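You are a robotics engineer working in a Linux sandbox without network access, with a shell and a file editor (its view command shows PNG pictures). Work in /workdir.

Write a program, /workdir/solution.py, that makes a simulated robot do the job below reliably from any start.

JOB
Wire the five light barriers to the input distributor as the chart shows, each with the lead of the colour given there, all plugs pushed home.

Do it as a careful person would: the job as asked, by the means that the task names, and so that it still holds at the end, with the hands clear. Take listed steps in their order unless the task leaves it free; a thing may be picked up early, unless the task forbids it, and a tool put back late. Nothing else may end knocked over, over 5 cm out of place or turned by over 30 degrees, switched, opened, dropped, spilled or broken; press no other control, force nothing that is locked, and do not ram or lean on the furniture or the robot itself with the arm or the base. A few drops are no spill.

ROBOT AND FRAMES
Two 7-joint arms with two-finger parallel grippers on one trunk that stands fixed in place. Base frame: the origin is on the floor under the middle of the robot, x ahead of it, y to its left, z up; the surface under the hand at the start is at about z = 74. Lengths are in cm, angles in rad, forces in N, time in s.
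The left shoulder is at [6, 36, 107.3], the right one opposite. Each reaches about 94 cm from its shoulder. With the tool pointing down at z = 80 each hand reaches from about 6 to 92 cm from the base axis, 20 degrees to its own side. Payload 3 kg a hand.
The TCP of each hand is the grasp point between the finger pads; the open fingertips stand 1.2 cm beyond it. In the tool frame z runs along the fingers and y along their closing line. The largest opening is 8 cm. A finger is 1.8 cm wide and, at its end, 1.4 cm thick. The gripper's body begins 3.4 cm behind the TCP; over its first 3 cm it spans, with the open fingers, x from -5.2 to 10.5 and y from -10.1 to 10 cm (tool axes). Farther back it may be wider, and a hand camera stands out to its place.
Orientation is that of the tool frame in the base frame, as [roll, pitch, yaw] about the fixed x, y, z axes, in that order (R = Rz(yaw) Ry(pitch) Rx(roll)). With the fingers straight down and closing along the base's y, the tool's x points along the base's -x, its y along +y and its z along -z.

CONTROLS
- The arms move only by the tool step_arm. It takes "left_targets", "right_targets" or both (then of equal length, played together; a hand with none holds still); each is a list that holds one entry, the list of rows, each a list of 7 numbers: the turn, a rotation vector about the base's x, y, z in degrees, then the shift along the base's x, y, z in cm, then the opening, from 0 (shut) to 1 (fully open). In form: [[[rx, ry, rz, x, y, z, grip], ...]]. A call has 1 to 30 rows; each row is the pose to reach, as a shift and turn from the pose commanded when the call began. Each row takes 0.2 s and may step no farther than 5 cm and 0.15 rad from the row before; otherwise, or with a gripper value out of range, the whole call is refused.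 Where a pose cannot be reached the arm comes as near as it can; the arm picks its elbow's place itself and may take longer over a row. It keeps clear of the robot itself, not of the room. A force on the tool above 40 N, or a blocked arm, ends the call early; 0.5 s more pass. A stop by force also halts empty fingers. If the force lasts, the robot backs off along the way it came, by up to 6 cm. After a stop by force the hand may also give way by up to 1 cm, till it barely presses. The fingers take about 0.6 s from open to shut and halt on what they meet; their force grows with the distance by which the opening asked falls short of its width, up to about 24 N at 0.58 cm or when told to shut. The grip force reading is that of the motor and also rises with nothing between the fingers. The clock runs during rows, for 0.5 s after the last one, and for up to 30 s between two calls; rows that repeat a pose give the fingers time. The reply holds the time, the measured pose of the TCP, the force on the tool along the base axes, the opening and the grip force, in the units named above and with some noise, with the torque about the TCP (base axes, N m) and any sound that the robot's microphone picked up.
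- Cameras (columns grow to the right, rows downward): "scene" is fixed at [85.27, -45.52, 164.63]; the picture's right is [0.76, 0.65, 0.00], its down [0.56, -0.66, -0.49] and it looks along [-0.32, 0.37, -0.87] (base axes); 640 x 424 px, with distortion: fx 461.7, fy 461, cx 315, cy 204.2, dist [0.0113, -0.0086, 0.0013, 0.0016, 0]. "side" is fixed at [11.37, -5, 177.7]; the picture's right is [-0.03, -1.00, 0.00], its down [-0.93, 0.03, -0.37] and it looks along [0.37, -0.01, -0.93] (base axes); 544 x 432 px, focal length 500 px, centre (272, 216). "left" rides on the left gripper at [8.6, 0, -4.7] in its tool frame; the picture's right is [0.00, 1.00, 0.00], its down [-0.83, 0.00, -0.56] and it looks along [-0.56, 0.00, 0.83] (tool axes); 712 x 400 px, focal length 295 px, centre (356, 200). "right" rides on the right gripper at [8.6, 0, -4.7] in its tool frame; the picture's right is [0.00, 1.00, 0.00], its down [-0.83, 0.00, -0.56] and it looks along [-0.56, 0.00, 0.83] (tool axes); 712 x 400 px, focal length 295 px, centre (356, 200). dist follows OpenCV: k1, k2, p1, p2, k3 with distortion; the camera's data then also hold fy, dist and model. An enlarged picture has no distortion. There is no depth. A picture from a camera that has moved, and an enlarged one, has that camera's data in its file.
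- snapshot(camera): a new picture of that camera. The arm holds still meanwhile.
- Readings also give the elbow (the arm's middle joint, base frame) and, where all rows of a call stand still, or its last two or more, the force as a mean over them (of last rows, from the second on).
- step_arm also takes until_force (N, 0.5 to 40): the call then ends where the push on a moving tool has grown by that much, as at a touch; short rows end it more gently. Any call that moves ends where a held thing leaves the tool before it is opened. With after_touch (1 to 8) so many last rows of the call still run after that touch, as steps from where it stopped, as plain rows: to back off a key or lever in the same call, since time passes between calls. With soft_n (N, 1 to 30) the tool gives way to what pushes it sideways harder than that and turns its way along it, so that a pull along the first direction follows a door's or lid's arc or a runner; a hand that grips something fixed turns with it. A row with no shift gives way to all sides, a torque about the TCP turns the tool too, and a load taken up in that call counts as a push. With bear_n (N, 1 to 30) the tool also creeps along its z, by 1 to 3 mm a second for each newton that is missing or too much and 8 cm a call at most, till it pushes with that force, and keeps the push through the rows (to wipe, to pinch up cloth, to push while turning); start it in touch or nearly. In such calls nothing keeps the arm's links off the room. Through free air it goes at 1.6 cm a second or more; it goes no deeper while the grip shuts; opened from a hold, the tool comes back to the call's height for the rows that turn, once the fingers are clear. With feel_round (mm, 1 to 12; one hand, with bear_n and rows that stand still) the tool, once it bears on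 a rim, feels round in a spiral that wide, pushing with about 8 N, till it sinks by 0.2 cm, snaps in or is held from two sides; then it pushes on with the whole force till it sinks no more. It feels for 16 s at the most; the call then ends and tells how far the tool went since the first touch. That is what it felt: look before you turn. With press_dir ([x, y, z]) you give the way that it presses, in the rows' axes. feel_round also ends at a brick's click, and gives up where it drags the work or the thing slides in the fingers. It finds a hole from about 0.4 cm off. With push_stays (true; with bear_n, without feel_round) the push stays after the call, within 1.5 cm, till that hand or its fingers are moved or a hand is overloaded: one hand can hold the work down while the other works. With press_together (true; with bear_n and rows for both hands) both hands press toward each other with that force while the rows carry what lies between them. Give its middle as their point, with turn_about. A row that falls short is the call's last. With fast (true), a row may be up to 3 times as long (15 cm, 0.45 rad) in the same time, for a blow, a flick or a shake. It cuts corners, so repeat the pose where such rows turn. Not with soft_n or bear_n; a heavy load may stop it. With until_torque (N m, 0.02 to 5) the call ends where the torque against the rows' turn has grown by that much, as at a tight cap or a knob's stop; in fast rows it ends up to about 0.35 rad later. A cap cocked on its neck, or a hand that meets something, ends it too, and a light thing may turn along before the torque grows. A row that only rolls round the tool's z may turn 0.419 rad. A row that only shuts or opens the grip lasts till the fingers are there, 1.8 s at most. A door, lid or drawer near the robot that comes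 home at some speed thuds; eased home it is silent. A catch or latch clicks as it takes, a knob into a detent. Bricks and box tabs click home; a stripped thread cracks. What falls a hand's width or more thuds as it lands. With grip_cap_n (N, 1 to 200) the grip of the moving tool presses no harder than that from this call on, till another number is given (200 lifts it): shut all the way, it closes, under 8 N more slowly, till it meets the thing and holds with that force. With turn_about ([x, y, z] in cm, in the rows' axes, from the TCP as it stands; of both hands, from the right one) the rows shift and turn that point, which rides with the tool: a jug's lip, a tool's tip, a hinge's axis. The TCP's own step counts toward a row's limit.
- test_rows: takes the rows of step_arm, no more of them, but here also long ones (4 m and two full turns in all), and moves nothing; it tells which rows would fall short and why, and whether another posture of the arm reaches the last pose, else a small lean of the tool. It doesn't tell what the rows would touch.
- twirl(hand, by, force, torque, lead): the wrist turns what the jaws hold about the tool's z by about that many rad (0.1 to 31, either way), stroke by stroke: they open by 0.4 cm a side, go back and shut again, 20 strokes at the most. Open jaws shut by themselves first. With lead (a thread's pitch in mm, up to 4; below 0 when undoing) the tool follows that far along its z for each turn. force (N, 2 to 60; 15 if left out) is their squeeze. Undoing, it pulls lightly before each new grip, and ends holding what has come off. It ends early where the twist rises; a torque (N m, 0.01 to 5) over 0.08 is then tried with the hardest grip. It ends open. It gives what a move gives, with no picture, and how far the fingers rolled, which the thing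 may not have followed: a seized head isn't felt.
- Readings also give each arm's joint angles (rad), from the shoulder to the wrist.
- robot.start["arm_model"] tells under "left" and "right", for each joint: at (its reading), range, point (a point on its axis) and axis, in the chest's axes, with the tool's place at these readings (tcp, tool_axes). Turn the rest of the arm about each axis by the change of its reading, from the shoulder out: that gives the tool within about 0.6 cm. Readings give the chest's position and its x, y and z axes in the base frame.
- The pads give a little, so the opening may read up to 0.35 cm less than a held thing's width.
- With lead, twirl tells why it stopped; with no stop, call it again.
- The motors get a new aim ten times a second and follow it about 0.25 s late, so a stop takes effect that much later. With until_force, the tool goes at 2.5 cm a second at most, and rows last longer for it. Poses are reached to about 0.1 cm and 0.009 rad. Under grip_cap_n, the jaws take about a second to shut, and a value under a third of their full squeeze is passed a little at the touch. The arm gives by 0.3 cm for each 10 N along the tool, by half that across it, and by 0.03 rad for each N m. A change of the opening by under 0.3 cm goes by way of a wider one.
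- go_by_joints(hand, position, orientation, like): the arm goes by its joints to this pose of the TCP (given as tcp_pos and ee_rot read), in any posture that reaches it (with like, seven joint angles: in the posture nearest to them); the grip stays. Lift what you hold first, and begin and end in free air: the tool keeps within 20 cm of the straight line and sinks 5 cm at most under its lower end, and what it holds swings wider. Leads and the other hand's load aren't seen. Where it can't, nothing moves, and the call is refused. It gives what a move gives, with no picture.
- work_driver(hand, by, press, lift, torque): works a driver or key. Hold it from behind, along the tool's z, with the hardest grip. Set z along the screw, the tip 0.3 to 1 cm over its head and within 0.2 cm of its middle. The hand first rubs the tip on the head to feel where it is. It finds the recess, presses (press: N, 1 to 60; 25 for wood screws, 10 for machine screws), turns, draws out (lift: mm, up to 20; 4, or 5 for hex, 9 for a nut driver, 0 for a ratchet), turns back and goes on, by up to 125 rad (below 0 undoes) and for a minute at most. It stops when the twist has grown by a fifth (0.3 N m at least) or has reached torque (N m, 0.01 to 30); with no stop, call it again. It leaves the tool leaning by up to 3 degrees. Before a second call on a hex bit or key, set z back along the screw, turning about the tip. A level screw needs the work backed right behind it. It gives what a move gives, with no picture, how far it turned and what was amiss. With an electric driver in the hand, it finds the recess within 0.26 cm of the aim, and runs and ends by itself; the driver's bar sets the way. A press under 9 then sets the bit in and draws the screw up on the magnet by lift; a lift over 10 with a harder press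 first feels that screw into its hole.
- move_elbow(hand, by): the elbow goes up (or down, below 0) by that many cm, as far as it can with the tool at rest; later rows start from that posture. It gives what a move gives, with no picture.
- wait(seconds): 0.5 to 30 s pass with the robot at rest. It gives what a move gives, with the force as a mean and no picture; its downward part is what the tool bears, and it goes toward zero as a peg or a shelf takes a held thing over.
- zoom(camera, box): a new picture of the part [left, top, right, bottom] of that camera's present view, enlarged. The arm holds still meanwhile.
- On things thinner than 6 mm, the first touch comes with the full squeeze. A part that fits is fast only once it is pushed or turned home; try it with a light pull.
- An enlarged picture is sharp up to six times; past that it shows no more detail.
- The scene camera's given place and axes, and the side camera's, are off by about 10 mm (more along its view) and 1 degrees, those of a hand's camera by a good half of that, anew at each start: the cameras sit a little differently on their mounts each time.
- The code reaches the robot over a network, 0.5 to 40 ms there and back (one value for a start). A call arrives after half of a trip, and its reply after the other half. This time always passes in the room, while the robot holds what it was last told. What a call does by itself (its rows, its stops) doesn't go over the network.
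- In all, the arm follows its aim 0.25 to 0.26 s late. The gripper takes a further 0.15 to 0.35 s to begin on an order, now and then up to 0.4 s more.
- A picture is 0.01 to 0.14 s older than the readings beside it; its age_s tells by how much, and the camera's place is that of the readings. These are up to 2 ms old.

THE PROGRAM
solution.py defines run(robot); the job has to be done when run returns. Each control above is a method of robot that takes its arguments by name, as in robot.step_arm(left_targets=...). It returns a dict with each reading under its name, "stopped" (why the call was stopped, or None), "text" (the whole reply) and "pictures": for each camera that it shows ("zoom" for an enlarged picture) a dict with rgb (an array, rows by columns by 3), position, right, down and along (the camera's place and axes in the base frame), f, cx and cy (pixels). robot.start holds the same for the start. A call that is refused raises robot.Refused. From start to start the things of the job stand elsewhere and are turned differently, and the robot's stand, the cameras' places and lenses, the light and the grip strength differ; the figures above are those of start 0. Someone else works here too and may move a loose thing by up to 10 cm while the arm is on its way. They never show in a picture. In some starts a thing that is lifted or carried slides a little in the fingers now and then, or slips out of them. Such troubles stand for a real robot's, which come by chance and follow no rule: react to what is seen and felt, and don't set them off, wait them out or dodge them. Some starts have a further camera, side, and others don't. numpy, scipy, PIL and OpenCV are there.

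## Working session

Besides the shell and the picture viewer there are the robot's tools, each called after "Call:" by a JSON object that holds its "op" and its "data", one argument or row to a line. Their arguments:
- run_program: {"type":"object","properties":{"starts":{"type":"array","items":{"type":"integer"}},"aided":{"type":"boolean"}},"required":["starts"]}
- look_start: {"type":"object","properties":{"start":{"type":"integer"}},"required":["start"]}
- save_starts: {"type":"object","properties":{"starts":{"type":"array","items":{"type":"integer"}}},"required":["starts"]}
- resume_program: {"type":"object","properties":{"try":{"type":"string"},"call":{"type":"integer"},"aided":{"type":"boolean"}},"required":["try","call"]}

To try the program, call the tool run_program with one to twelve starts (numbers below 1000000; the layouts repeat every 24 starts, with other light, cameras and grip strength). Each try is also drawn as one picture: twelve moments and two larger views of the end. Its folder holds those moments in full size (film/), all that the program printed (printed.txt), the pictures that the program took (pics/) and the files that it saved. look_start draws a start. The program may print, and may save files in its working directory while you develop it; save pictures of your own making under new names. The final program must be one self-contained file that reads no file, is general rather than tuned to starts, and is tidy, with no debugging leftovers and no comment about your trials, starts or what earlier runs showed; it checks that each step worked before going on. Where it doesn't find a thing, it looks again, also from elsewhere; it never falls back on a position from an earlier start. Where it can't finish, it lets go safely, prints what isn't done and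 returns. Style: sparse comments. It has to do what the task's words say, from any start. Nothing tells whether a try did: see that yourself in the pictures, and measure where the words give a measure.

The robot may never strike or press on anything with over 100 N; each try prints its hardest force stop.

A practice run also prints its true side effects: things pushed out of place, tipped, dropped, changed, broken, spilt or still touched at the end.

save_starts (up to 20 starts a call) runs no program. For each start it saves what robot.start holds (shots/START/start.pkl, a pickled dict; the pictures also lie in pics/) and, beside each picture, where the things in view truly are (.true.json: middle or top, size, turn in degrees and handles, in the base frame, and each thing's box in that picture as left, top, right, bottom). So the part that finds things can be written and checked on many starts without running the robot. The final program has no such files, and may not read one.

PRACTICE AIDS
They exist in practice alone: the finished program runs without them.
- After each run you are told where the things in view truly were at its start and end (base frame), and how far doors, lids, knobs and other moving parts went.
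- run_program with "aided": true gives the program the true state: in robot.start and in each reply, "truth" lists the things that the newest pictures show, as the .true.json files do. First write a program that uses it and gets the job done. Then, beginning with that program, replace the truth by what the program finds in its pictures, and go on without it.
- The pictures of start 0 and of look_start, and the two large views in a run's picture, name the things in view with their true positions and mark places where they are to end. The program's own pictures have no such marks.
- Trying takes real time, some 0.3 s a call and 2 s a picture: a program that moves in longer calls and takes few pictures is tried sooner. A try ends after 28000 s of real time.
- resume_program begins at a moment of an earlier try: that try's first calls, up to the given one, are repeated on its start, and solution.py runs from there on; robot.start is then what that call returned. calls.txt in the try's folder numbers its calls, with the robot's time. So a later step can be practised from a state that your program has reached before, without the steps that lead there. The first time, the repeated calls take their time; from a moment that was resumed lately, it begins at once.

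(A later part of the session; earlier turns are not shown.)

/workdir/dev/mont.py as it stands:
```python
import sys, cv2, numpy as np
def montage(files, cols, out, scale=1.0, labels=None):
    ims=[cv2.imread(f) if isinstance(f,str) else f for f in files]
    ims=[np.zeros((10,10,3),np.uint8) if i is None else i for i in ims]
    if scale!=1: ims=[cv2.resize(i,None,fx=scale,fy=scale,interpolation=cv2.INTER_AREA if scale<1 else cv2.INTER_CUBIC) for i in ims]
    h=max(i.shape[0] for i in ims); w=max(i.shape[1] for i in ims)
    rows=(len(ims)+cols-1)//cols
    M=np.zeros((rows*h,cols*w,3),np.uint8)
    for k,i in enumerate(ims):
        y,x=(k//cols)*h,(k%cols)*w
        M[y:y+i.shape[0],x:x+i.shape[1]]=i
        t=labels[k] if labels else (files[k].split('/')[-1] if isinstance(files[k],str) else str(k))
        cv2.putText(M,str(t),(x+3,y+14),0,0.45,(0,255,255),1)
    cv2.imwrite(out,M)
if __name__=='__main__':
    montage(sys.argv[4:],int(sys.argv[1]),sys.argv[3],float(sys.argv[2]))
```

```bash
cd /workdir; cat src/p_job.py src/z_run.py
```

```text
# ---------------------------------------------------------------- the job

TRAVEL_HEIGHT = 10.0
MOST_STEPS = 45
# Yaw, pitch, roll and distance of the views from which the sockets and the cameras' mounts are measured.
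MEASURING_VIEWS = ((0, -15, 0, 30), (28, -8, 0, 23), (0, 0, 16, 22), (-28, -8, 0, 23), (0, 4, -16, 22), (0, -15, 0, 20))
# Inward, outward, height and pitch of the hands for a look at the leads; later ones are for a second look.
SURVEY_VIEWS = ((-20, 22, 34, 10), (-17, 30, 27, 18), (-22, 15, 28, 4))


class Job:
    def __init__(self, robot):
        self.arms = Arms(robot)
        self.bench = self.layout = None
        self.sockets = {}
        self.seated = []
        self.failures = {}

    def bench_pose(self, hand, inward, outward, height, pitch=0.0):
        return Pose(self.bench.world([inward, SIDE[hand] * outward, height]), self.bench.yaw, pitch)

    def look_from(self, poses):
        self.arms.move_both({hand: [pose] for hand, pose in poses.items()}, rest=2)
        return {hand: self.arms.look(hand) for hand in poses}

    def find_devices(self):
        """Both rows of sockets, each under the name of the hand on its side, and the barriers' hand."""
        rows = {}
        for ahead, aside, height in ((50, -3, 102), (42, -3, 108), (58, -3, 104), (48, 8, 108), (48, -14, 108)):
            views = self.look_from({hand: Pose([ahead, aside + 16 * SIDE[hand], height], 0, -14) for hand in HANDS})
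            for blue, hands in ((True, HANDS), (False, HANDS[::-1])):
                for hand in hands:
                    rows[blue] = rows.get(blue) or find_row(views[hand], blue)
            if all(rows.values()):
                blue_left = bool(rows[True].centre[1] > rows[False].centre[1])
                return {'left': rows[blue_left], 'right': rows[not blue_left]}, HANDS[not blue_left]
        raise Mishap('the light barriers and the distributor were not both found')

    def measure_devices(self, rows):
        """Measures the sockets and the cameras' mounts together; returns each row's sockets by number."""
        arms, sightings, numbered = self.arms, [], dict.fromkeys(HANDS)
        for count, (yaw, pitch, roll, distance) in enumerate(MEASURING_VIEWS * 2, 1):
            views = self.look_from({hand: viewing_pose(row.centre, distance, row.yaw + yaw, pitch, roll)
                                    for hand, row in rows.items()})
            for hand, index in itertools.product(HANDS, range(5)):
                pixel = ring_pixel(views[hand], rows[hand], rows[hand].sockets[index])
                if pixel is not None:
                    sightings.append((hand, views[hand].picture, index, pixel))
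            rows, arms.mounts, error = adjust(sightings, rows, arms.mounts)
            if count < len(MEASURING_VIEWS) or error > 0.4:
                continue
            for hand, row in rows.items():
                if numbered[hand] is None:
                    labels = box_corners(row.centre, turn('z', row.yaw), [0], (-3 * row.pitch, 3 * row.pitch), (-2, 4))
                    numbered[hand] = read_labels(arms.look_closely(hand, views[hand], labels), row)
            if (all(order is not None for order in numbered.values())
                    and all(sum(sighting[0] == hand for sighting in sightings) >= 22 for hand in HANDS)):
                self.bench = Bench(rows)
                return {hand: rows[hand].sockets[numbered[hand]] for hand in HANDS}
        raise Mishap('the sockets could not be measured and their labels read')

    def read_wiring(self):
        bench = self.bench
        board = grid(bench.world([13, 0, 0]), bench.axes @ [0.47, 0, 0.88], np.arange(36, -9, -0.07),
                     bench.axes[:, 1], np.arange(30, -30, -0.07))
        for place in ((-10, 14, 42, -18), (-5, 15, 46, -8), (-16, 16, 36, -26)):
            for hand, view in self.look_from({hand: self.bench_pose(hand, *place) for hand in HANDS}).items():
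                zoomed = self.arms.look_closely(hand, view, board[60:-60:20, 40:-40:20])
                wiring = read_chart(zoomed, board) or read_chart(view, board)
                if wiring:
                    return wiring
        raise Mishap('the wiring chart could not be read')

    def prepare(self):
        rows, barrier_hand = self.find_devices()
        numbered = self.measure_devices(rows)
        for colour, (barrier, port) in self.read_wiring().items():
            self.sockets[colour] = {}
            for hand, row in self.bench.rows.items():
                index, letter = (barrier, 'B') if hand == barrier_hand else (port, 'X')
                socket = Plug(colour, numbered[hand][index] + NOSE_LENGTH * row.inward, row.inward)
                socket.name = f'{letter}{index + 1}'
                self.sockets[colour][hand] = socket

    def survey(self):
        views = []
        self.arms.grip = dict.fromkeys(HANDS, 1.0)
        for place in SURVEY_VIEWS:
            views += self.look_from({hand: self.bench_pose(hand, *place) for hand in HANDS}).values()
            self.layout = Layout(self.bench, views, self.seated)
            if not self.layout.missing():
                break

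    def holds(self, grasp):
        least, most = (0.08, 0.75) if grasp.on_cable else (1.05, 1.75)
        return self.arms.grip[grasp.hand] == 0 and least < self.arms.opening(grasp.hand) < most

    def carry(self, grasp, *goals, step=3.0, **options):
        self.arms.reach(grasp.hand, *goals, step=step, **options)
        if not self.holds(grasp):
            raise Mishap('the lead slipped out of the fingers')

    def lower(self, hand, pose):
        """Comes down gently on the pose; returns by how much something kept the hand above it."""
        arms = self.arms
        arms.reach(hand, pose.shifted(2 * UP), within=0.08)
        if arms.move(hand, pose, step=0.4, until_force=4):
            arms.move(hand, arms.pose(hand).shifted(0.06 * UP))
        return arms.pose(hand).place[2] - pose.place[2]

    def pick(self, grasp):
        arms, hand, plug = self.arms, grasp.hand, grasp.plug
        other = HANDS[hand == 'left']
        hover = grasp.pose().raised_to(TRAVEL_HEIGHT)
        arms.grip[hand] = grasp.opening / MAX_OPENING
        arms.move_both({hand: [hover.raised_to(TRAVEL_HEIGHT + 6), hover], other: [self.bench_pose(other, -24, 33, 32)]})
        arms.reach(hand, hover, within=0.3)
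        if not grasp.on_cable:
            seen = Matcher(Evidence(arms.look(hand), self.bench, pads(arms.pose(hand), grasp.opening)), plug).fit(plug, step=0.3)
            if seen.quality < 0.35 or math.dist(seen.middle, plug.middle) > 0.9 or abs(wrap(seen.yaw - plug.yaw)) > 10:
                raise Mishap(f'the {plug.colour} plug is no longer where it was')
            plug = seen
        if self.lower(hand, grasp.pose(plug)) > (0.12 if grasp.on_cable else 1.1 - grasp.depth):
            raise Mishap('the fingers landed on something')
        arms.set_opening(hand, 0)
        if not self.holds(grasp):
            raise Mishap('the fingers did not close on the lead')
        self.carry(grasp, arms.pose(hand).raised_to(TRAVEL_HEIGHT), step=2.0)

    def let_go(self, hand, opening=2.6):
        arms = self.arms
        if arms.grip[hand] == 0:
            arms.set_opening(hand, opening)
        pose = arms.pose(hand)
        arms.move(hand, pose.raised_to(max(TRAVEL_HEIGHT + 4, pose.place[2] - TABLE)), step=2.5)

    def lay_down(self, step):
        grasp, here = step.grasp, self.arms.pose(step.grasp.hand)
        if grasp.on_cable:
            pose = here.raised_to(1.6)
        else:
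            pose = plan_laying(self.layout, grasp, step.anchor, step.taker)
        self.carry(grasp, here.raised_to(max(TRAVEL_HEIGHT, here.place[2] - TABLE)), pose.raised_to(TRAVEL_HEIGHT))
        self.lower(grasp.hand, pose)
        self.let_go(grasp.hand)

    def tow(self, step):
        start, end, _ = step.tow
        grasp, angles = step.grasp, self.arms.pose(step.grasp.hand).angles
        poses = [Pose(place, *angles) for place in (start, end)]
        for pose in poses:
            bearing = yaw_of(pose.place - SHOULDERS[grasp.hand])
            pose.__init__(pose.place, np.clip(angles[0], bearing - 95, bearing + 95), *angles[1:])
        self.carry(grasp, poses[0].raised_to(max(TRAVEL_HEIGHT, start[2] - TABLE)), poses[0])
        self.carry(grasp, poses[1], step=1.5, **({'until_force': 6} if self.seated else {}))

    def measure_held(self, grasp, tip, direction):
        """The held plug's tip and direction in tool axes, as the hand's camera shows them."""
        view, pose = self.arms.look(grasp.hand), self.arms.pose(grasp.hand)
        guess = Plug(grasp.plug.colour, pose.place + pose.axes @ tip, pose.axes @ direction)
        matcher = Matcher(Evidence(view, self.bench, pads(pose, 1.4), only_table=False), guess, reach=4.0)
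        guess = max((guess.moved(along=along, nod=nod) for along in (0, -0.6, 0.6, -1.2, 1.2) for nod in (0, -0.7, 0.7)),
                    key=matcher.score)
        seen = matcher.fit(guess, ('along', 'rise', 'nod', 'aside'), step=0.25, stiffness=0.02)
        if seen.quality < 0.3:
            raise Mishap('the plug is not seen well in the fingers')
        return pose.axes.T @ (seen.tip - pose.place) * [1, 0, 1], unit(pose.axes.T @ seen.direction * [1, 0, 1])

    def push_home(self, grasp, socket, pose):
        """Feels the held plug into its socket from just before it; tells whether it snapped home."""
        arms, hand = self.arms, grasp.hand
        arms.sounds.discard('snap')
        arms.move(hand, pose.shifted(-0.3 * socket.direction), step=0.2, until_force=2)
        arms.stay(hand, 4, bear_n=15, feel_round=5, press_dir=socket.direction.tolist())
        return 'snap' in arms.sounds and self.holds(grasp)

    def seat(self, step):
        arms, grasp, socket, hand = self.arms, step.grasp, step.socket, step.grasp.hand
        tip, direction = grasp.held()
        for _ in range(3):
            self.carry(grasp, Pose(socket.at(17), socket.yaw, 20).raised_to(TRAVEL_HEIGHT), rest=1)
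            tip, direction = self.measure_held(grasp, tip, direction)
            pose = seating_pose(tip, direction, socket)
            if not (-20 < pose.angles[1] < 9 and tip @ direction > 2.6 and arm_strain(hand, pose.place, pose.angles)[0] < 9):
                raise Mishap('the plug has slid in the fingers')
            before = pose.shifted(-(NOSE_LENGTH + 0.9) * socket.direction)
            self.carry(grasp, before.shifted(-1.5 * socket.direction).raised_to(TRAVEL_HEIGHT - 2),
                       before.shifted(-1.5 * socket.direction), before, within=0.06, step=2.0)
            if self.push_home(grasp, socket, pose):
                self.seated.append(socket)
                self.let_go(hand)
                return
            back = arms.pose(hand).shifted(-4 * socket.direction)
            self.carry(grasp, back, back.raised_to(TRAVEL_HEIGHT), step=1.0)
        raise Mishap(f'the {socket.colour} plug did not snap into {socket.name}')

    def perform(self, step):
        try:
            self.pick(step.grasp)
            if step.socket:
                self.seat(step)
                return
            if step.tow:
                self.tow(step)
            self.lay_down(step)
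        except Mishap as mishap:
            print(f'Trying again: {mishap}.')
            self.recover(step)
        self.failures[step.key] = self.failures.get(step.key, 0) + 1

    def recover(self, step):
        """Leaves the lead on the table and the hand above it."""
        arms, hand = self.arms, step.grasp.hand
        if self.holds(step.grasp):
            try:
                self.lay_down(step)
            except Mishap:
                if self.holds(step.grasp):
                    arms.move(hand, arms.pose(hand).raised_to(2.0), step=0.5, until_force=4)
        self.let_go(hand)

    def inspect(self):
        """Keeps as seated only those plugs that are seen to be home."""
        views = self.look_from({hand: viewing_pose(row.centre - 3 * row.inward, 24, row.yaw, 4, 0)
                                for hand, row in self.bench.rows.items()})
        for hand, view in views.items():
            evidence = Evidence(view, self.bench, only_table=False)
            for socket in (sockets[hand] for sockets in self.sockets.values()):
                if socket in self.seated:
                    matcher = Matcher(evidence, socket)
                    del matcher.gains[NOSE]
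                    seen = matcher.fit(socket, ('along', 'aside'), step=-0.3)
                    if seen.quality < 0.2 or (socket.tip - seen.tip) @ socket.direction > 0.45:
                        self.seated.remove(socket)

    def wire(self):
        for _ in range(MOST_STEPS):
            if len(self.seated) == 10 or 'pop' in self.arms.sounds:
                self.arms.sounds.clear()
                self.inspect()
            if len(self.seated) == 10:
                return
            self.survey()
            steps = list(possible_steps(self.layout, self.sockets))
            if not steps:
                raise Mishap('no plug can be reached')
            self.perform(min(steps, key=lambda step: step.cost + 4 * self.failures.get(step.key, 0)))

    def finish(self):
        for hand in HANDS:
            self.let_go(hand)
        if self.bench:
            self.arms.move_both({hand: [self.bench_pose(hand, -22, 26, 30)] for hand in HANDS})
        undone = [f'{socket.colour} lead to {socket.name}' for sockets in self.sockets.values()
                  for socket in sockets.values() if socket not in self.seated]
        print('Not done: ' + (', '.join(undone) or 'all wiring') if len(self.seated) < 10 else 'All ten plugs are home.')


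def run(robot):
    job = Job(robot)
    try:
        job.prepare()
        job.wire()
    except (Mishap, robot.Refused) as reason:
        print(f'Stopped: {reason}.')
    job.finish()
```

```bash
cd /workdir; cat src/d_bench.py src/f_layout.py src/g_grasps.py
```

```text
# ---------------------------------------------------------------- bench

CELL = 0.2
BENCH_DEPTH, BENCH_LEFT, BENCH_RIGHT = 29.6, 49.0, -53.0
HOUSING_HEIGHT = 8.0


class Bench:
    """The frame at the foot of the devices' faces (inward, leftward, up) and maps laid out in it."""

    corner = np.array([-42.0, -60.0])
    shape = (300, 600)

    def __init__(self, rows):
        self.rows = rows
        self.yaw = float(np.mean([row.yaw for row in rows.values()]))
        self.axes = turn('z', self.yaw)
        self.origin = np.array([*np.mean([row.centre[:2] for row in rows.values()], axis=0), TABLE])
        self.solids = []
        for row in rows.values():
            foot, axes, half = np.array([*row.centre[:2], TABLE]), turn('z', row.yaw), 2 * row.pitch
            self.solids.append(box_corners(foot, axes, (0, 7), (-half - 2.4, half + 2.4), (0, HOUSING_HEIGHT)))
            self.solids.append(box_corners(foot, axes, (-0.6, 7), (-half - 4.5, half + 4.5), (0, 1.2)))
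        self.cells = self.world(np.dstack([*self.corner[:, None, None] + CELL * np.indices(self.shape),
                                           np.zeros(self.shape)]))
        inward, leftward, _ = np.moveaxis(self.local(self.cells), -1, 0)
        self.heights = np.where((leftward > BENCH_LEFT) | (leftward < BENCH_RIGHT), 60.0,
                                np.clip(10 * (inward - 11.5), 0, 30)).astype(np.float32)
        for solid in self.solids[::-1]:
            self.draw(self.heights, solid, float(solid[:, 2].max() - TABLE))

    def world(self, places):
        return self.origin + np.asarray(places, float) @ self.axes.T

    def local(self, points):
        return (np.asarray(points, float) - self.origin) @ self.axes

    def index(self, points):
        cells = np.rint((self.local(points)[..., :2] - self.corner) / CELL).astype(int)
        return np.clip(cells[..., 0], 0, self.shape[0] - 1), np.clip(cells[..., 1], 0, self.shape[1] - 1)

    def draw(self, image, points, value):
        fill_hull(image, ((self.local(points)[:, :2] - self.corner) / CELL)[:, ::-1], value)

    def carries(self, points):
        inward, leftward, _ = np.moveaxis(self.local(points), -1, 0)
        return (inward > -BENCH_DEPTH) & (inward < 7) & (leftward < BENCH_LEFT) & (leftward > BENCH_RIGHT)


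# ---------------------------------------------------------------- layout

def cheapest_paths(cost, start):
    """The cost of the way from a cell to each other cell of a map, and each cell's predecessor."""
    nodes = np.arange(cost.size).reshape(cost.shape)
    pairs = [(nodes[:, :-1], nodes[:, 1:], 1), (nodes[:-1], nodes[1:], 1),
             (nodes[:-1, :-1], nodes[1:, 1:], 1.41), (nodes[:-1, 1:], nodes[1:, :-1], 1.41)]
    first, second = (np.concatenate([pair[k].ravel() for pair in pairs]) for k in (0, 1))
    steps = np.concatenate([np.full(pair[0].size, pair[2] * CELL / 2) for pair in pairs])
    graph = csr_matrix((steps * (cost.flat[first] + cost.flat[second]), (first, second)), (cost.size,) * 2)
    return csgraph.dijkstra(graph, directed=False, indices=nodes[start], return_predecessors=True)


class Layout:
    """Where the loose plugs and the cables lie, from several views of the bench."""

    def __init__(self, bench, views, seated):
        self.bench, self.seated = bench, seated
        hidden = [np.concatenate([points for _, points in plug.parts(0.3)]) for plug in seated]
        evidences = [Evidence(view, bench, hidden) for view in views]
        level = bench.cells + 0.3 * UP
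        distances = np.array([np.where(e.view.shows(level, 15) & (e.view.sample(level, e.valid) > 0.5), 0, 100)
                              + np.linalg.norm(level - e.view.place, axis=2) for e in evidences])
        inside = bench.local(level)[..., 0] < 4
        found = [plug for evidence, distance in zip(evidences, distances) for colour in self.unfinished()
                 for plug in find_plugs(evidence, bench, colour, inside & (distance < distances.min(axis=0) + 4))]
        self.loose = []
        for plug in sorted(found, key=lambda plug: -plug.quality):
            if (plug.quality > 0.42 and len(self.ends(plug.colour)) < 2
                    and all(math.dist(plug.middle, other.middle) > (3 if other.colour == plug.colour else 1.1)
                            for other in self.loose)):
                self.loose.append(plug)
        for evidence, plug in itertools.product(evidences, self.loose):
            for kind, points in plug.parts(0.3):
                fill_hull(evidence.shares[plug.colour], evidence.view.project(points), 0)
                if kind != BODY:
                    fill_hull(evidence.shares['black'], evidence.view.project(points), 0)
        self.cables = {colour: np.choose(distances.argmin(axis=0), [e.view.sample(level, e.shares[colour])
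                                                                    * e.view.shows(level) for e in evidences])
                       for colour in COLOURS}
        self.any_cable = np.max(list(self.cables.values()), axis=0)
        self.traces = {colour: self.trace(colour) for colour in COLOURS if self.ends(colour)}
        # Shadows pass for black, so away from its course only deep black counts as that cable.
        off_course = np.ones(bench.shape, bool)
        off_course[bench.index(self.traces.get('black', np.empty((0, 3))))] = False
        self.cables['black'] *= (self.cables['black'] > 0.85) | (ndimage.distance_transform_edt(off_course) < 2.5)
        self.any_cable = np.max(list(self.cables.values()), axis=0)
        self.cable_distance = CELL * ndimage.distance_transform_edt(self.any_cable < 0.4)

    def unfinished(self):
        return [colour for colour in COLOURS if sum(plug.colour == colour for plug in self.seated) < 2]

    def ends(self, colour):
        return [plug for plug in self.loose + self.seated if plug.colour == colour]

    def missing(self):
        return [colour for colour in COLOURS if len(self.ends(colour)) < 2]

    def other_end(self, plug):
        return next((other for other in self.ends(plug.colour) if other is not plug), None)

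    def trace(self, colour):
        """The cable's course from the first of its known ends to the second, or as far as it is seen."""
        boots = [self.bench.index(plug.at(PLUG_LENGTH + 0.3)) for plug in self.ends(colour)]
        own = np.clip(1.5 * self.cables[colour], 0, 1)
        costs, before = cheapest_paths(1 + (1 - own) * (14 - 9 * np.clip(1.5 * self.any_cable, 0, 1)), boots[0])
        if len(boots) == 2:
            path = [np.ravel_multi_index(boots[1], own.shape)]
        else:
            away = np.linalg.norm(self.bench.cells - self.bench.cells[boots[0]], axis=2)
            path = [np.argmax(3.5 * away.ravel() - costs)]
        while before[path[-1]] >= 0:
            path.append(before[path[-1]])
        return self.bench.cells.reshape(-1, 3)[path[::-1]]

    def lying_over(self, colour):
        """The colours of the other leads that cross on top of this one."""
        cells = self.bench.index(self.traces[colour])
        return {other for other in self.unfinished() if other != colour
                and np.clip(self.cables[other][cells] - self.cables[colour][cells] - 0.1, 0, 1).sum() > 0.5}

    def heights(self, without):
        """A map of how high the solid things stand, but for one plug."""
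        heights = self.bench.heights.copy()
        for plug in self.loose + self.seated:
            if plug is not without:
                top = np.zeros_like(heights)
                for _, points in plug.parts():
                    self.bench.draw(top, points, float(points[:, 2].max() - TABLE))
                np.maximum(heights, top, out=heights)
        return heights


# ---------------------------------------------------------------- grasps

FINGER_END, FINGER_THICKNESS, FINGER_HALF_WIDTH = 1.2, 1.4, 0.9
SHOULDERS = {hand: np.array([6.0, 36.0 * SIDE[hand], 107.3]) for hand in HANDS}
# The undersides of gripper body, bracket and camera, and a finger from its pad outward (tool axes).
BODY_POINTS = np.vstack([combinations((-2.2, -0.8, 0.8, 2.2), np.linspace(-10.4, 10.4, 19), [-3.4]),
                         combinations((-3.4, 3.4), np.linspace(-10.4, 10.4, 15), [-4.5]),
                         combinations((-5.5, -4.4, 5), (-2.2, 0, 2.2), [-4.5]),
                         combinations((6.4, 7.9, 9.4, 10.8), (-2.5, -0.8, 0.8, 2.5), [-3.3])])
FINGER_POINTS = np.vstack([combinations((-FINGER_HALF_WIDTH, 0, FINGER_HALF_WIDTH), (0, 0.7, FINGER_THICKNESS),
                                        [FINGER_END]), combinations((-1.1, 1.1), (0.5, 2.2), [-1.0])])


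def arm_strain(hand, places, angles):
    """Zero for an easy pose, more as the wrist twists, infinite out of reach; also the yaw to go by."""
    wrist = places - 21 * tool_axes(angles)[..., 2] - SHOULDERS[hand]
    bearing = yaw_of(wrist)
    twist = wrap(SIDE[hand] * (angles[..., 0] - bearing) + 45) - 45
    within = (np.linalg.norm(wrist, axis=-1) < 79.2) & (twist < 124) & (twist > -195)
    strain = 0.06 * beyond(twist, 110) + 0.02 * beyond(-twist, 90)
    return np.where(within, strain, np.inf), bearing + SIDE[hand] * twist


def clearances(bench, heights, places, angles, openings):
    """How far the gripper's body and its fingers stay above what is under them."""
    axes = np.swapaxes(tool_axes(angles), 1, 2)
    finger = FINGER_POINTS + 0.5 * np.multiply.outer(openings, [0, 1, 0])[:, None]
    heights = cv2.dilate(heights, np.ones((3, 3), np.uint8))
    gaps = []
    for points in (BODY_POINTS[None], np.concatenate([finger, finger * [1, -1, 1]], axis=1)):
        points = places[:, None] + points @ axes
        gaps.append((points[..., 2] - TABLE - heights[bench.index(points)]).min(axis=1))
    return gaps


def pads(pose, opening):
    """The corners of the two fingers' ends."""
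    return [box_corners(pose.place, pose.axes, (-1, 1), side * (opening / 2 + np.array([0, 1.6])), (-1.6, 1.3))
            for side in (-1, 1)]


def seating_pose(tip, direction, socket):
    """The hand's pose that puts a plug, held with that tip and direction (tool axes), in place of `socket`."""
    pitch = math.degrees(math.atan2(-direction[2], -direction[0]))
    yaw = socket.yaw - math.degrees(math.asin(direction[1]))
    return Pose(socket.tip - tool_axes([yaw, pitch, 0]) @ tip, yaw, pitch)


class Grasp:
    """How a hand takes a plug, or a piece of cable: where along it, how far off square and how deep."""

    def __init__(self, hand, plug, along, skew, pitch, roll, depth, opening, cost, on_cable=False):
        self.hand, self.plug, self.along, self.opening = hand, plug, along, opening
        self.skew, self.pitch, self.roll, self.depth = skew, pitch, roll, depth
        self.cost, self.on_cable = cost, on_cable

    def pose(self, plug=None):
        plug = plug or self.plug
        angles = np.array([plug.yaw + self.skew, self.pitch, self.roll])
        place = plug.at(self.along) - self.depth * tool_axes(angles)[:, 2]
        return Pose(place, arm_strain(self.hand, place, angles)[1], self.pitch, self.roll)

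    def held(self):
        """The plug's tip and direction in tool axes once the fingers have squared it."""
        direction = tool_axes([0, self.pitch, self.roll]).T @ heading(0 if abs(self.skew) < 90 else 180)
        return self.depth * UP + self.along * direction, direction


def grasp_costs(layout, heights, hand, colour, points, yaws, options, radius):
    """Costs and openings for taking a round thing at these points, with options of skew, pitch, roll and depth."""
    skew, pitch, roll, depth = options.T
    angles = np.column_stack([yaws + skew, pitch, roll])
    axes = tool_axes(angles)
    places = points - depth[:, None] * axes[..., 2]
    slant = np.radians(np.abs(wrap(2 * skew) / 2))
    openings = 2 * radius / np.cos(slant) + 2 * FINGER_HALF_WIDTH * np.tan(slant) + 0.9
    body, fingers = clearances(layout.bench, heights, places, angles, openings)
    lengthwise = np.array([-1.05, -0.7, -0.35, 0, 0.35, 0.7, 1.05])[:, None, None] * heading(angles[:, 0])
    across = np.linspace(-1, 1, 25)[:, None] * (openings / 2 + FINGER_THICKNESS + 0.1)
    swept = layout.bench.index(points + lengthwise[:, None] + across[..., None] * heading(angles[:, 0] + 90))
    others = np.max([share for other, share in layout.cables.items() if other != colour], axis=0)
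    beside = (layout.any_cable if radius == PLUG_RADIUS else others)[swept].max(axis=(0, 1))
    on_top = others[swept][:, 11:14].min(axis=1).max(axis=0)
    costs = (arm_strain(hand, places, angles)[0] + 2.3 * slant + 0.04 * np.abs(pitch) + 0.06 * np.abs(roll)
             + 1.5 * beyond(0.6, body) + np.where(fingers < 0.46, 5, 0.5) * beyond(beside, 0.2))
    return np.where((body > 0.2) & (fingers > 0.02) & (on_top < 0.4), costs, np.inf), openings


def plug_grasp(layout, hand, plug, socket=None):
    """The hand's best grasp of the plug, fit for seating it if a socket is given; None if there is none."""
    if socket:
        pitches = [pitch for pitch in (4, 0, -5, -9, -13, -16)
                   if arm_strain(hand, socket.middle, np.array([socket.yaw, pitch, 0]))[0] < np.inf]
        options = combinations((3.0, 3.35, 3.7, 4.1), (0, -10, 10, -20, 20, -32, 32), pitches[:4], (0, -4, 4, -8, 8),
                               (0.55, 0.75, 0.95))
    else:
        options = combinations((1.9, 2.7, 3.5, 4.3), (0, -20, 20, -40, 40, 180, 160, -160, 140, -140),
                               (0, -12, 12, 24), (0, -6, 6), (0.55, 0.75, 0.95))
    if not len(options):
        return None
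    costs, openings = grasp_costs(layout, layout.heights(plug), hand, plug.colour, plug.at(options[:, :1]), plug.yaw,
                                  options[:, 1:], PLUG_RADIUS)
    costs += 0.7 * np.abs(options[:, 0] - 3.7) + 0.5 * (np.abs(options[:, 1]) > 90) + 2.5 * (options[:, 4] - 0.55)
    best = costs.argmin()
    return Grasp(hand, plug, *options[best], openings[best], costs[best]) if costs[best] < np.inf else None


def cable_grasp(layout, hand, plug):
    """The hand's best grasp of the plug's cable and the length of cable up to it, or None."""
    course = layout.traces[plug.colour]
    course = course if layout.ends(plug.colour)[0] is plug else course[::-1]
    course = ndimage.uniform_filter1d(course, 5, axis=0, mode='nearest') + CABLE_RADIUS * UP
    lengths = np.concatenate([[0], np.cumsum(np.linalg.norm(np.diff(course, axis=0), axis=1))])
    seen = ndimage.minimum_filter1d(layout.cables[plug.colour][layout.bench.index(course)], 9) > 0.3
    spare = 14 if layout.other_end(plug) in layout.seated else 3
    spots = np.nonzero(seen & (lengths > 3) & (lengths < min(lengths[-1] - 2, CABLE_LENGTH - spare)))[0][::6]
    if not len(spots):
        return None
    options = combinations(spots, (0, -25, 25, -50, 50, 180, 155, -155, 130, -130), [0], [0], [1.03])
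    spots = options[:, 0].astype(int)
    yaws = yaw_of(course[np.maximum(spots - 5, 0)] - course[np.minimum(spots + 5, len(course) - 1)])
    costs, openings = grasp_costs(layout, layout.heights(None), hand, plug.colour, course[spots], yaws,
                                  options[:, 1:], CABLE_RADIUS + 0.2)
    costs += 0.06 * np.abs(lengths[spots] - 12)
    best = costs.argmin()
    if costs[best] == np.inf:
        return None
    piece = Plug(plug.colour, course[spots[best]], heading(yaws[best]))
    return Grasp(hand, piece, 0, *options[best, 1:], openings[best], costs[best], on_cable=True), lengths[spots[best]]
```

```bash
cd /workdir; cat src/h_plans.py src/m_robot.py; sed -n 1,25p src/c_reading.py; cat dev/u.py
```

```text
# ---------------------------------------------------------------- plans

def leash_reach(length, height):
    """How far off, along the table, a cable held at that height begins to drag its plug."""
    sag = 16.0
    return length - np.sqrt(height ** 2 + 2 * sag * height) + sag * np.arccosh(1 + height / sag)


def crampedness(bench, points):
    """By how many cm a plug there is too near the devices for the gripper."""
    inward, leftward, _ = np.moveaxis(bench.local(points), -1, 0)
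    return np.minimum(beyond(inward, -13.0), beyond(31.0, np.abs(leftward)))


def resting_costs(layout, plug, points, yaws, hand):
    """How bad these places are for the plug to lie, to be taken up by that hand."""
    inward, leftward, _ = np.moveaxis(layout.bench.local(points), -1, 0)
    costs = (crampedness(layout.bench, points) + 0.3 * beyond(inward, -16.0) + beyond(-inward, 24.0)
             + 0.04 * beyond(28.0, np.abs(leftward)) + beyond(np.abs(leftward), 38.0)
             + 0.4 * beyond(3.0, layout.cable_distance[layout.bench.index(points)]))
    for other in layout.loose:
        if other.colour != plug.colour:
            costs = costs + 1.2 * beyond(6.0, flat_distance(points, other.middle))
    angles = np.column_stack([yaws, np.zeros((len(yaws), 2))])
    return costs + np.minimum(arm_strain(hand, points, angles)[0], 4)


def spots_for(bench, hand, heights):
    """Places over the table on the hand's side, as (inward, leftward, height)."""
    return combinations(np.arange(-27, -12, 1.5), SIDE[hand] * np.arange(-8, 39, 2), heights)


def plan_tow(layout, grasp, plug, length, taker):
    """Two places for the hand, between which it drags the plug into the open, and where that then lies."""
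    bench, hand = layout.bench, grasp.hand
    spots = spots_for(bench, hand, (4, 8, 13, 20, 28, 36))
    ends, heights = bench.world(spots), spots[:, 2]
    reach, distance = leash_reach(length, heights), flat_distance(ends, plug.middle)
    toward = unit((plug.middle - ends) * [1, 1, 0])
    rests = ends * [1, 1, 0] + reach[:, None] * toward + plug.middle[2] * UP
    costs = (resting_costs(layout, plug, rests, yaw_of(toward), taker) + arm_strain(hand, ends, 0 * ends)[0]
             + (0.08 if layout.lying_over(plug.colour) or layout.seated else 0.03) * heights + 0.03 * (distance - reach))
    anchor = layout.other_end(plug)
    if anchor in layout.seated:
        spare = CABLE_LENGTH - length - np.linalg.norm(ends - anchor.at(PLUG_LENGTH), axis=1)
        costs[spare < 1] = np.inf
    costs[(distance < reach + 5) | (heights ** 2 + 32 * heights > length ** 2)] = np.inf
    best = costs.argmin()
    if costs[best] == np.inf:
        return None
    start = ends[best] + (distance[best] - reach[best] + 2) * toward[best]
    return start, ends[best], Plug(plug.colour, rests[best] + 3.5 * toward[best], toward[best])


def plan_laying(layout, grasp, anchor, taker):
    """The pose in which to put the held plug down, within its cable's reach from the other end."""
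    bench, hand = layout.bench, grasp.hand
    spots = spots_for(bench, hand, [PLUG_RADIUS])
    turns = np.repeat(bench.yaw + SIDE[taker] * np.array([0, 30, 60, 90]), len(spots))
    points = np.tile(bench.world(spots), (4, 1))
    costs = resting_costs(layout, grasp.plug, points, turns, taker)
    if anchor is not None:
        tails, boot = points - 6 * heading(turns), anchor.at(PLUG_LENGTH + 3)
        distance = flat_distance(tails, boot)
        costs += 0.08 * beyond(38, distance) + 3 * beyond(distance, 39) + 0.012 * np.abs(wrap(yaw_of(tails - boot) - turns))
        for other in layout.loose:
            if other.colour != grasp.plug.colour:
                share = np.clip(((other.middle - boot) * (tails - boot)).sum(axis=1) / (distance ** 2 + 1), 0, 1)
                costs += 0.5 * beyond(3.5, flat_distance(boot + share[:, None] * (tails - boot), other.middle))
    squared = 0 if abs(grasp.skew) < 90 else 180
    angles = np.column_stack([turns + squared, np.full((len(turns), 2), [grasp.pitch, grasp.roll])])
    places = points - (grasp.depth + 0.1) * tool_axes(angles)[..., 2]
    strain, yaws = arm_strain(hand, places, angles)
    body, fingers = clearances(bench, layout.heights(grasp.plug), places, angles, np.full(len(turns), 3.0))
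    best = np.argmin(costs + np.minimum(strain, 100) + 50 * ((body < 0.3) | (fingers < 0.02)))
    return Pose(places[best], yaws[best], grasp.pitch, grasp.roll)


class Step:
    """One trip of a hand: it seats the plug that it takes, or lays it elsewhere, maybe towing the other end."""

    def __init__(self, cost, grasp, socket=None, tow=None, anchor=None, taker=None):
        self.cost, self.grasp, self.socket = cost, grasp, socket
        self.tow, self.anchor, self.taker = tow, anchor, taker
        self.key = (grasp.plug.colour, grasp.hand, 'seat' if socket else 'cable' if grasp.on_cable else 'lay')


def possible_steps(layout, sockets):
    """The steps that could come next; `sockets[colour][hand]` is the seated plug that this hand owes."""
    bench, takers = layout.bench, {}
    for colour in layout.unfinished():
        plugs = sorted((plug for plug in layout.loose if plug.colour == colour), key=lambda plug: -plug.middle[1])
        hands = [hand for hand in HANDS if sockets[colour][hand] not in layout.seated]
        if len(plugs) == 1 and len(hands) == 2 and bench.local(plugs[0].middle)[1] < 0:
            hands.reverse()
        takers.update(zip(plugs, hands))
    seatings = {plug: plug_grasp(layout, hand, plug, sockets[plug.colour][hand]) for plug, hand in takers.items()}

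    def any_grasp(plug):
        other = HANDS[takers[plug] == 'left']
        return plug_grasp(layout, takers[plug], plug) or plug_grasp(layout, other, plug)

    for plug, hand in takers.items():
        partner, over = layout.other_end(plug), layout.lying_over(plug.colour)
        inward, leftward, _ = bench.local(plug.middle)
        if seatings[plug]:
            socket = sockets[plug.colour][hand]
            cost = 10 + 0.12 * math.hypot(inward, 0.6 * leftward) + 1.5 * len(over) + 0.3 * seatings[plug].cost
            if partner in layout.loose:
                away = partner.middle - socket.at(PLUG_LENGTH + 3)
                drag = beyond(np.linalg.norm(away), CABLE_LENGTH - 2)
                cost += 20 * (not seatings[partner]) + 0.15 * drag
                cost += 3 * min(drag, crampedness(bench, partner.middle - drag * unit(away)))
            yield Step(cost, seatings[plug], socket, anchor=partner, taker=hand)
            continue
        cost = 2 * len(over) + (0 if crampedness(bench, plug.middle) > 1 else 18 if over else 11)
        grasp = any_grasp(plug)
        if grasp:
            yield Step(cost + 0.5 * grasp.cost, grasp, anchor=partner, taker=hand)
        grasp = partner in layout.loose and any_grasp(partner)
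        tow = grasp and plan_tow(layout, grasp, plug, CABLE_LENGTH + 2 * PLUG_LENGTH - 3.5 - grasp.along, hand)
        if tow:
            yield Step(cost + 1 + 0.5 * grasp.cost, grasp, tow=tow, anchor=tow[2], taker=takers[partner])
        for puller in HANDS:
            grasp, length = cable_grasp(layout, puller, plug) or (None, None)
            tow = grasp and plan_tow(layout, grasp, plug, length + PLUG_LENGTH - 3.5, hand)
            if tow:
                yield Step(cost + 5 + 0.5 * grasp.cost + crampedness(bench, tow[2].middle), grasp, tow=tow)


# ---------------------------------------------------------------- arms

class Mishap(Exception):
    """A step didn't work."""


class Arms:
    """Moves the hands to poses in the base frame and takes calibrated pictures."""

    def __init__(self, robot):
        self.robot = robot
        self.reply = robot.start
        self.grip = {hand: min(1.0, robot.start[hand + '_grip_width'] / MAX_OPENING) for hand in HANDS}
        self.yaws = dict.fromkeys(HANDS, 0.0)
        self.mounts = {hand: np.zeros(6) for hand in HANDS}
        self.sounds = set()

    def pose(self, hand):
        axes = Rotation.from_euler('xyz', self.reply[hand + '_ee_rot']).as_matrix()
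        yaw, pitch, roll = Rotation.from_matrix(axes @ FINGERS_DOWN).as_euler('ZYX', degrees=True)
        return Pose(self.reply[hand + '_tcp_pos'], self.yaws[hand] + wrap(yaw - self.yaws[hand]), pitch, roll)

    def force(self, hand):
        return np.array(self.reply[hand + '_ft_force'], float)

    def opening(self, hand):
        return self.reply[hand + '_grip_width']

    def send(self, rows, **options):
        self.reply = self.robot.step_arm(**{hand + '_targets': [rows[hand]] for hand in rows}, **options)
        self.yaws = {hand: self.pose(hand).angles[0] for hand in HANDS}
        for line in self.reply['text'].splitlines():
            if line.startswith('heard'):
                self.sounds.update(re.findall('[a-z]+', line))
        return self.reply['stopped']

    def waypoints(self, hand, goals, step):
        poses = [self.pose(hand)]
        for goal in goals:
            last = poses[-1]
            count = math.ceil(max(1, math.dist(goal.place, last.place) / step,
                                  np.linalg.norm(goal.angles - last.angles) / 7.2))
            poses += [Pose(last.place + part * (goal.place - last.place), *last.angles + part * (goal.angles - last.angles))
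                      for part in np.arange(1, count + 1) / count]
        return poses

    def move_both(self, paths, step=4.0, rest=0, **options):
        """Takes each hand through its list of poses; returns why it stopped, if it did."""
        plans = {hand: self.waypoints(hand, goals, step) for hand, goals in paths.items()}
        count = max(map(len, plans.values())) + rest
        plans = {hand: poses + poses[-1:] * (count - len(poses)) for hand, poses in plans.items()}
        for first in range(0, count - 1, 22):
            rows = {hand: [[*Rotation.from_matrix(pose.axes @ poses[first].axes.T).as_rotvec(degrees=True).tolist(),
                            *(pose.place - poses[first].place).tolist(), self.grip[hand]]
                           for pose in poses[first + 1:first + 23]] for hand, poses in plans.items()}
            if self.send(rows, **options):
                break
        return self.reply['stopped']

    def move(self, hand, *goals, **options):
        return self.move_both({hand: goals}, **options)

    def miss(self, hand, goal):
        """How far the hand is from a pose, a degree counting as 0.1 cm."""
        pose = self.pose(hand)
        return max(math.dist(pose.place, goal.place), 0.1 * np.abs(pose.angles - goal.angles).max())

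    def reach(self, hand, *goals, within=1.0, **options):
        """Moves, and corrects what is left of the way; raises Mishap if the hand doesn't get there."""
        stopped = self.move(hand, *goals, **options)
        for _ in range(3):
            if stopped or self.miss(hand, goals[-1]) < within:
                break
            stopped = self.move(hand, goals[-1])
        if stopped or self.miss(hand, goals[-1]) > within + 0.3:
            raise Mishap(stopped or f'the {hand} hand fell short')

    def set_opening(self, hand, opening):
        self.grip[hand] = opening / MAX_OPENING
        self.stay(hand, 1)

    def stay(self, hand, rows, **options):
        return self.send({hand: [[0, 0, 0, 0, 0, 0, self.grip[hand]]] * rows}, **options)

    def look(self, hand):
        return View(self.robot.snapshot(camera=hand)['pictures'][hand], self.mounts[hand])

    def look_closely(self, hand, view, points):
        """An enlarged picture of the part of `view` that holds the points."""
        height, width = view.rgb.shape[:2]
        uv = view.project(np.reshape(points, (-1, 3)))
        size = np.array([width, height]) * np.clip((np.ptp(uv, axis=0) / [width, height]).max(), 1 / 6, 1)
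        corner = np.clip((uv.min(0) + uv.max(0) - size) / 2, 0, [width, height] - size)
        box = [int(v) for v in (*corner, *(corner + size))]
        return View(self.robot.zoom(camera=hand, box=box)['pictures']['zoom'], self.mounts[hand])


def viewing_pose(point, distance, *angles):
    """The hand's pose, at these angles, from which its camera sees the point at that distance."""
    gaze = np.array([-math.sin(math.radians(CAMERA_TILT + 4)), 0, math.cos(math.radians(CAMERA_TILT + 4))])
    return Pose(point - tool_axes(angles) @ (CAMERA_PLACE + distance * gaze), *angles)


# ---------------------------------------------------------------- colours and print

# The leads' colours as multiples of a neutral background.
TINTS = {'red': (1.24, 0.45, 0.43), 'yellow': (1.47, 1.23, 0.39), 'green': (0.49, 0.97, 0.56),
         'blue': (0.48, 0.69, 1.2)}
COLOURS = (*TINTS, 'black')
DIGIT_STROKES = (
    ((1, 4), (10, 1), (10, 19), (1, 19), (19, 19)),
    ((2, 5), (5, 1), (14, 1), (18, 5), (15, 10), (1, 19), (19, 19)),
    ((2, 4), (6, 1), (14, 1), (18, 5), (14, 9), (8, 10), (15, 10), (19, 15), (14, 19), (6, 19), (1, 15)),
    ((14, 20), (14, 0), (0, 14), (20, 14)),
    ((18, 1), (4, 1), (3, 10), (10, 7), (16, 9), (19, 14), (16, 18), (7, 19), (1, 16)))


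def hue_and_saturation(ratio):
    red, green, blue = np.moveaxis(np.asarray(ratio, np.float32), -1, 0)
    a, b = red - 0.5 * (green + blue), 0.866 * (green - blue)
    return np.degrees(np.arctan2(b, a)), np.hypot(a, b) / ((red + green + blue) / 3 + 0.15)


def colour_shares(ratio):
    """How much of each pixel has each lead's colour (0 to 1), from its ratio to the background."""
    hue, saturation = hue_and_saturation(ratio)
import json, cv2, numpy as np, sys, glob, os
sys.path.insert(0,'/workdir/dev'); sys.path.insert(0,'/workdir')
from mont import montage
np.set_printoptions(precision=2,suppress=True,linewidth=170)
def load(f):
    f=f.replace('.png','').replace('.json','')
    d=json.load(open(f+'.json'))
    for k in ('position','right','down','along'): d[k]=np.array(d[k],float)
    d['rgb']=cv2.imread(f+'.png')[...,::-1].copy()
    return d
def ray(p,u,v):
    d=p['along']+p['right']*(u-p['cx'])/p['f']+p['down']*(v-p['cy'])/p['f']
    return d/np.linalg.norm(d)
def tri(obs):
    A=np.zeros((3,3));b=np.zeros(3)
    for p,u,v in obs:
        d=ray(p,u,v);M=np.eye(3)-np.outer(d,d);A+=M;b+=M@p['position']
    return np.linalg.solve(A,b)
def onz(p,u,v,z):
    d=ray(p,u,v);return p['position']+d*(z-p['position'][2])/d[2]
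def onx(p,u,v,x):
    d=ray(p,u,v);return p['position']+d*(x-p['position'][0])/d[0]
def lastrun(): return sorted(glob.glob('/workdir/runs/*'),key=lambda s:int(os.path.basename(s).split('_')[0]))[-1]
def tool_from_pic(p):
    A=np.column_stack([p['right'],p['down'],p['along']])
    a=np.radians(34.25)
    T=np.column_stack([[0,1,0],[-np.cos(a),0,-np.sin(a)],[-np.sin(a),0,np.cos(a)]])
    R=A@T.T
    return p['position']-R@np.array([8.6,0,-4.7]),R
PROFILE=[(0,0.35),(0.15,0.45),(1.2,0.45),(1.2,0.75),(2.4,0.75),(4.9,0.75),(5.3,0.45),(6.1,0.32)]
def draw_plug(v,im,tip,d,col=(0,0,255),sc=1):
    e1=np.cross(d,[0,0,1.]);e1/=np.linalg.norm(e1);e2=np.cross(d,e1)
    a=np.linspace(0,2*np.pi,60)
    for s,r in PROFILE:
        P=tip-s*d+r*(np.outer(np.cos(a),e1)+np.outer(np.sin(a),e2))
        cv2.polylines(im,[(((v.project(P)+0.5)*sc-0.5)*16).astype(np.int32)],True,col,1,cv2.LINE_AA,4)
import pickle
def data(s):
    import core
    d=pickle.load(open(glob.glob(f'/workdir/runs/01[01]_start{s}/data.pkl')[0],'rb'))
    d['rows']={k:core.Row(*v) for k,v in d['rows'].items()}
    d['views']={k:core.View(p,d['mounts'][k.split('_')[1]]) for k,p in d['keep'].items()}
    d['centre']=(d['rows']['barriers'].centre+d['rows']['inputs'].centre)/2
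    return d
BGR={'red':(0,0,220),'green':(0,160,0),'blue':(230,80,0),'yellow':(0,200,220),'black':(0,0,0)}
def draw_layout(L,sc=1.5):
    import core
    b=L.bench; im=np.full((*b.shape,3),230.)
    im[b.heights>0]=190
    for c,m in L.cables.items(): im=im*(1-m[...,None])+m[...,None]*np.array(BGR[c])
    im=im.astype(np.uint8)
    for p in L.loose+L.seated:
        for k,pts in p.parts(): b.draw(im,pts,BGR[p.colour] if k==3 else (255,255,255) if k==2 else (0,0,0))
    for c,t in L.traces.items(): im[b.index(t[::4])]=(255,0,255)
    return im[::-1,::-1][60:250,50:560].copy()
CHART={'yellow': (0, 1), 'green': (1, 3), 'blue': (2, 0), 'red': (3, 4), 'black': (4, 2)}
def sockets_of(b):
    import core
    rows=sorted(b.rows.values(),key=lambda r:-r.centre[1])
    return {c:{h:core.Plug(c,r.sockets[k]+1.25*r.inward,r.inward) for h,r,k in zip(core.HANDS,rows,ks)} for c,ks in CHART.items()}
def describe(L,st):
    g=st.grasp; b=L.bench; f=lambda p:'(%.0f %.0f %.0f)'%tuple(b.local(p))
    return '%.1f %s %s s%.1f k%.0f p%.0f r%.0f d%.2f c%.1f'%(st.cost,'/'.join(st.key),f(g.plug.middle),g.along,g.skew,g.pitch,g.roll,g.depth,g.cost)+(' tow %s>%s rest %s'%(f(st.tow[0]),f(st.tow[1]),f(st.tow[2].middle)) if st.tow else '')
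```

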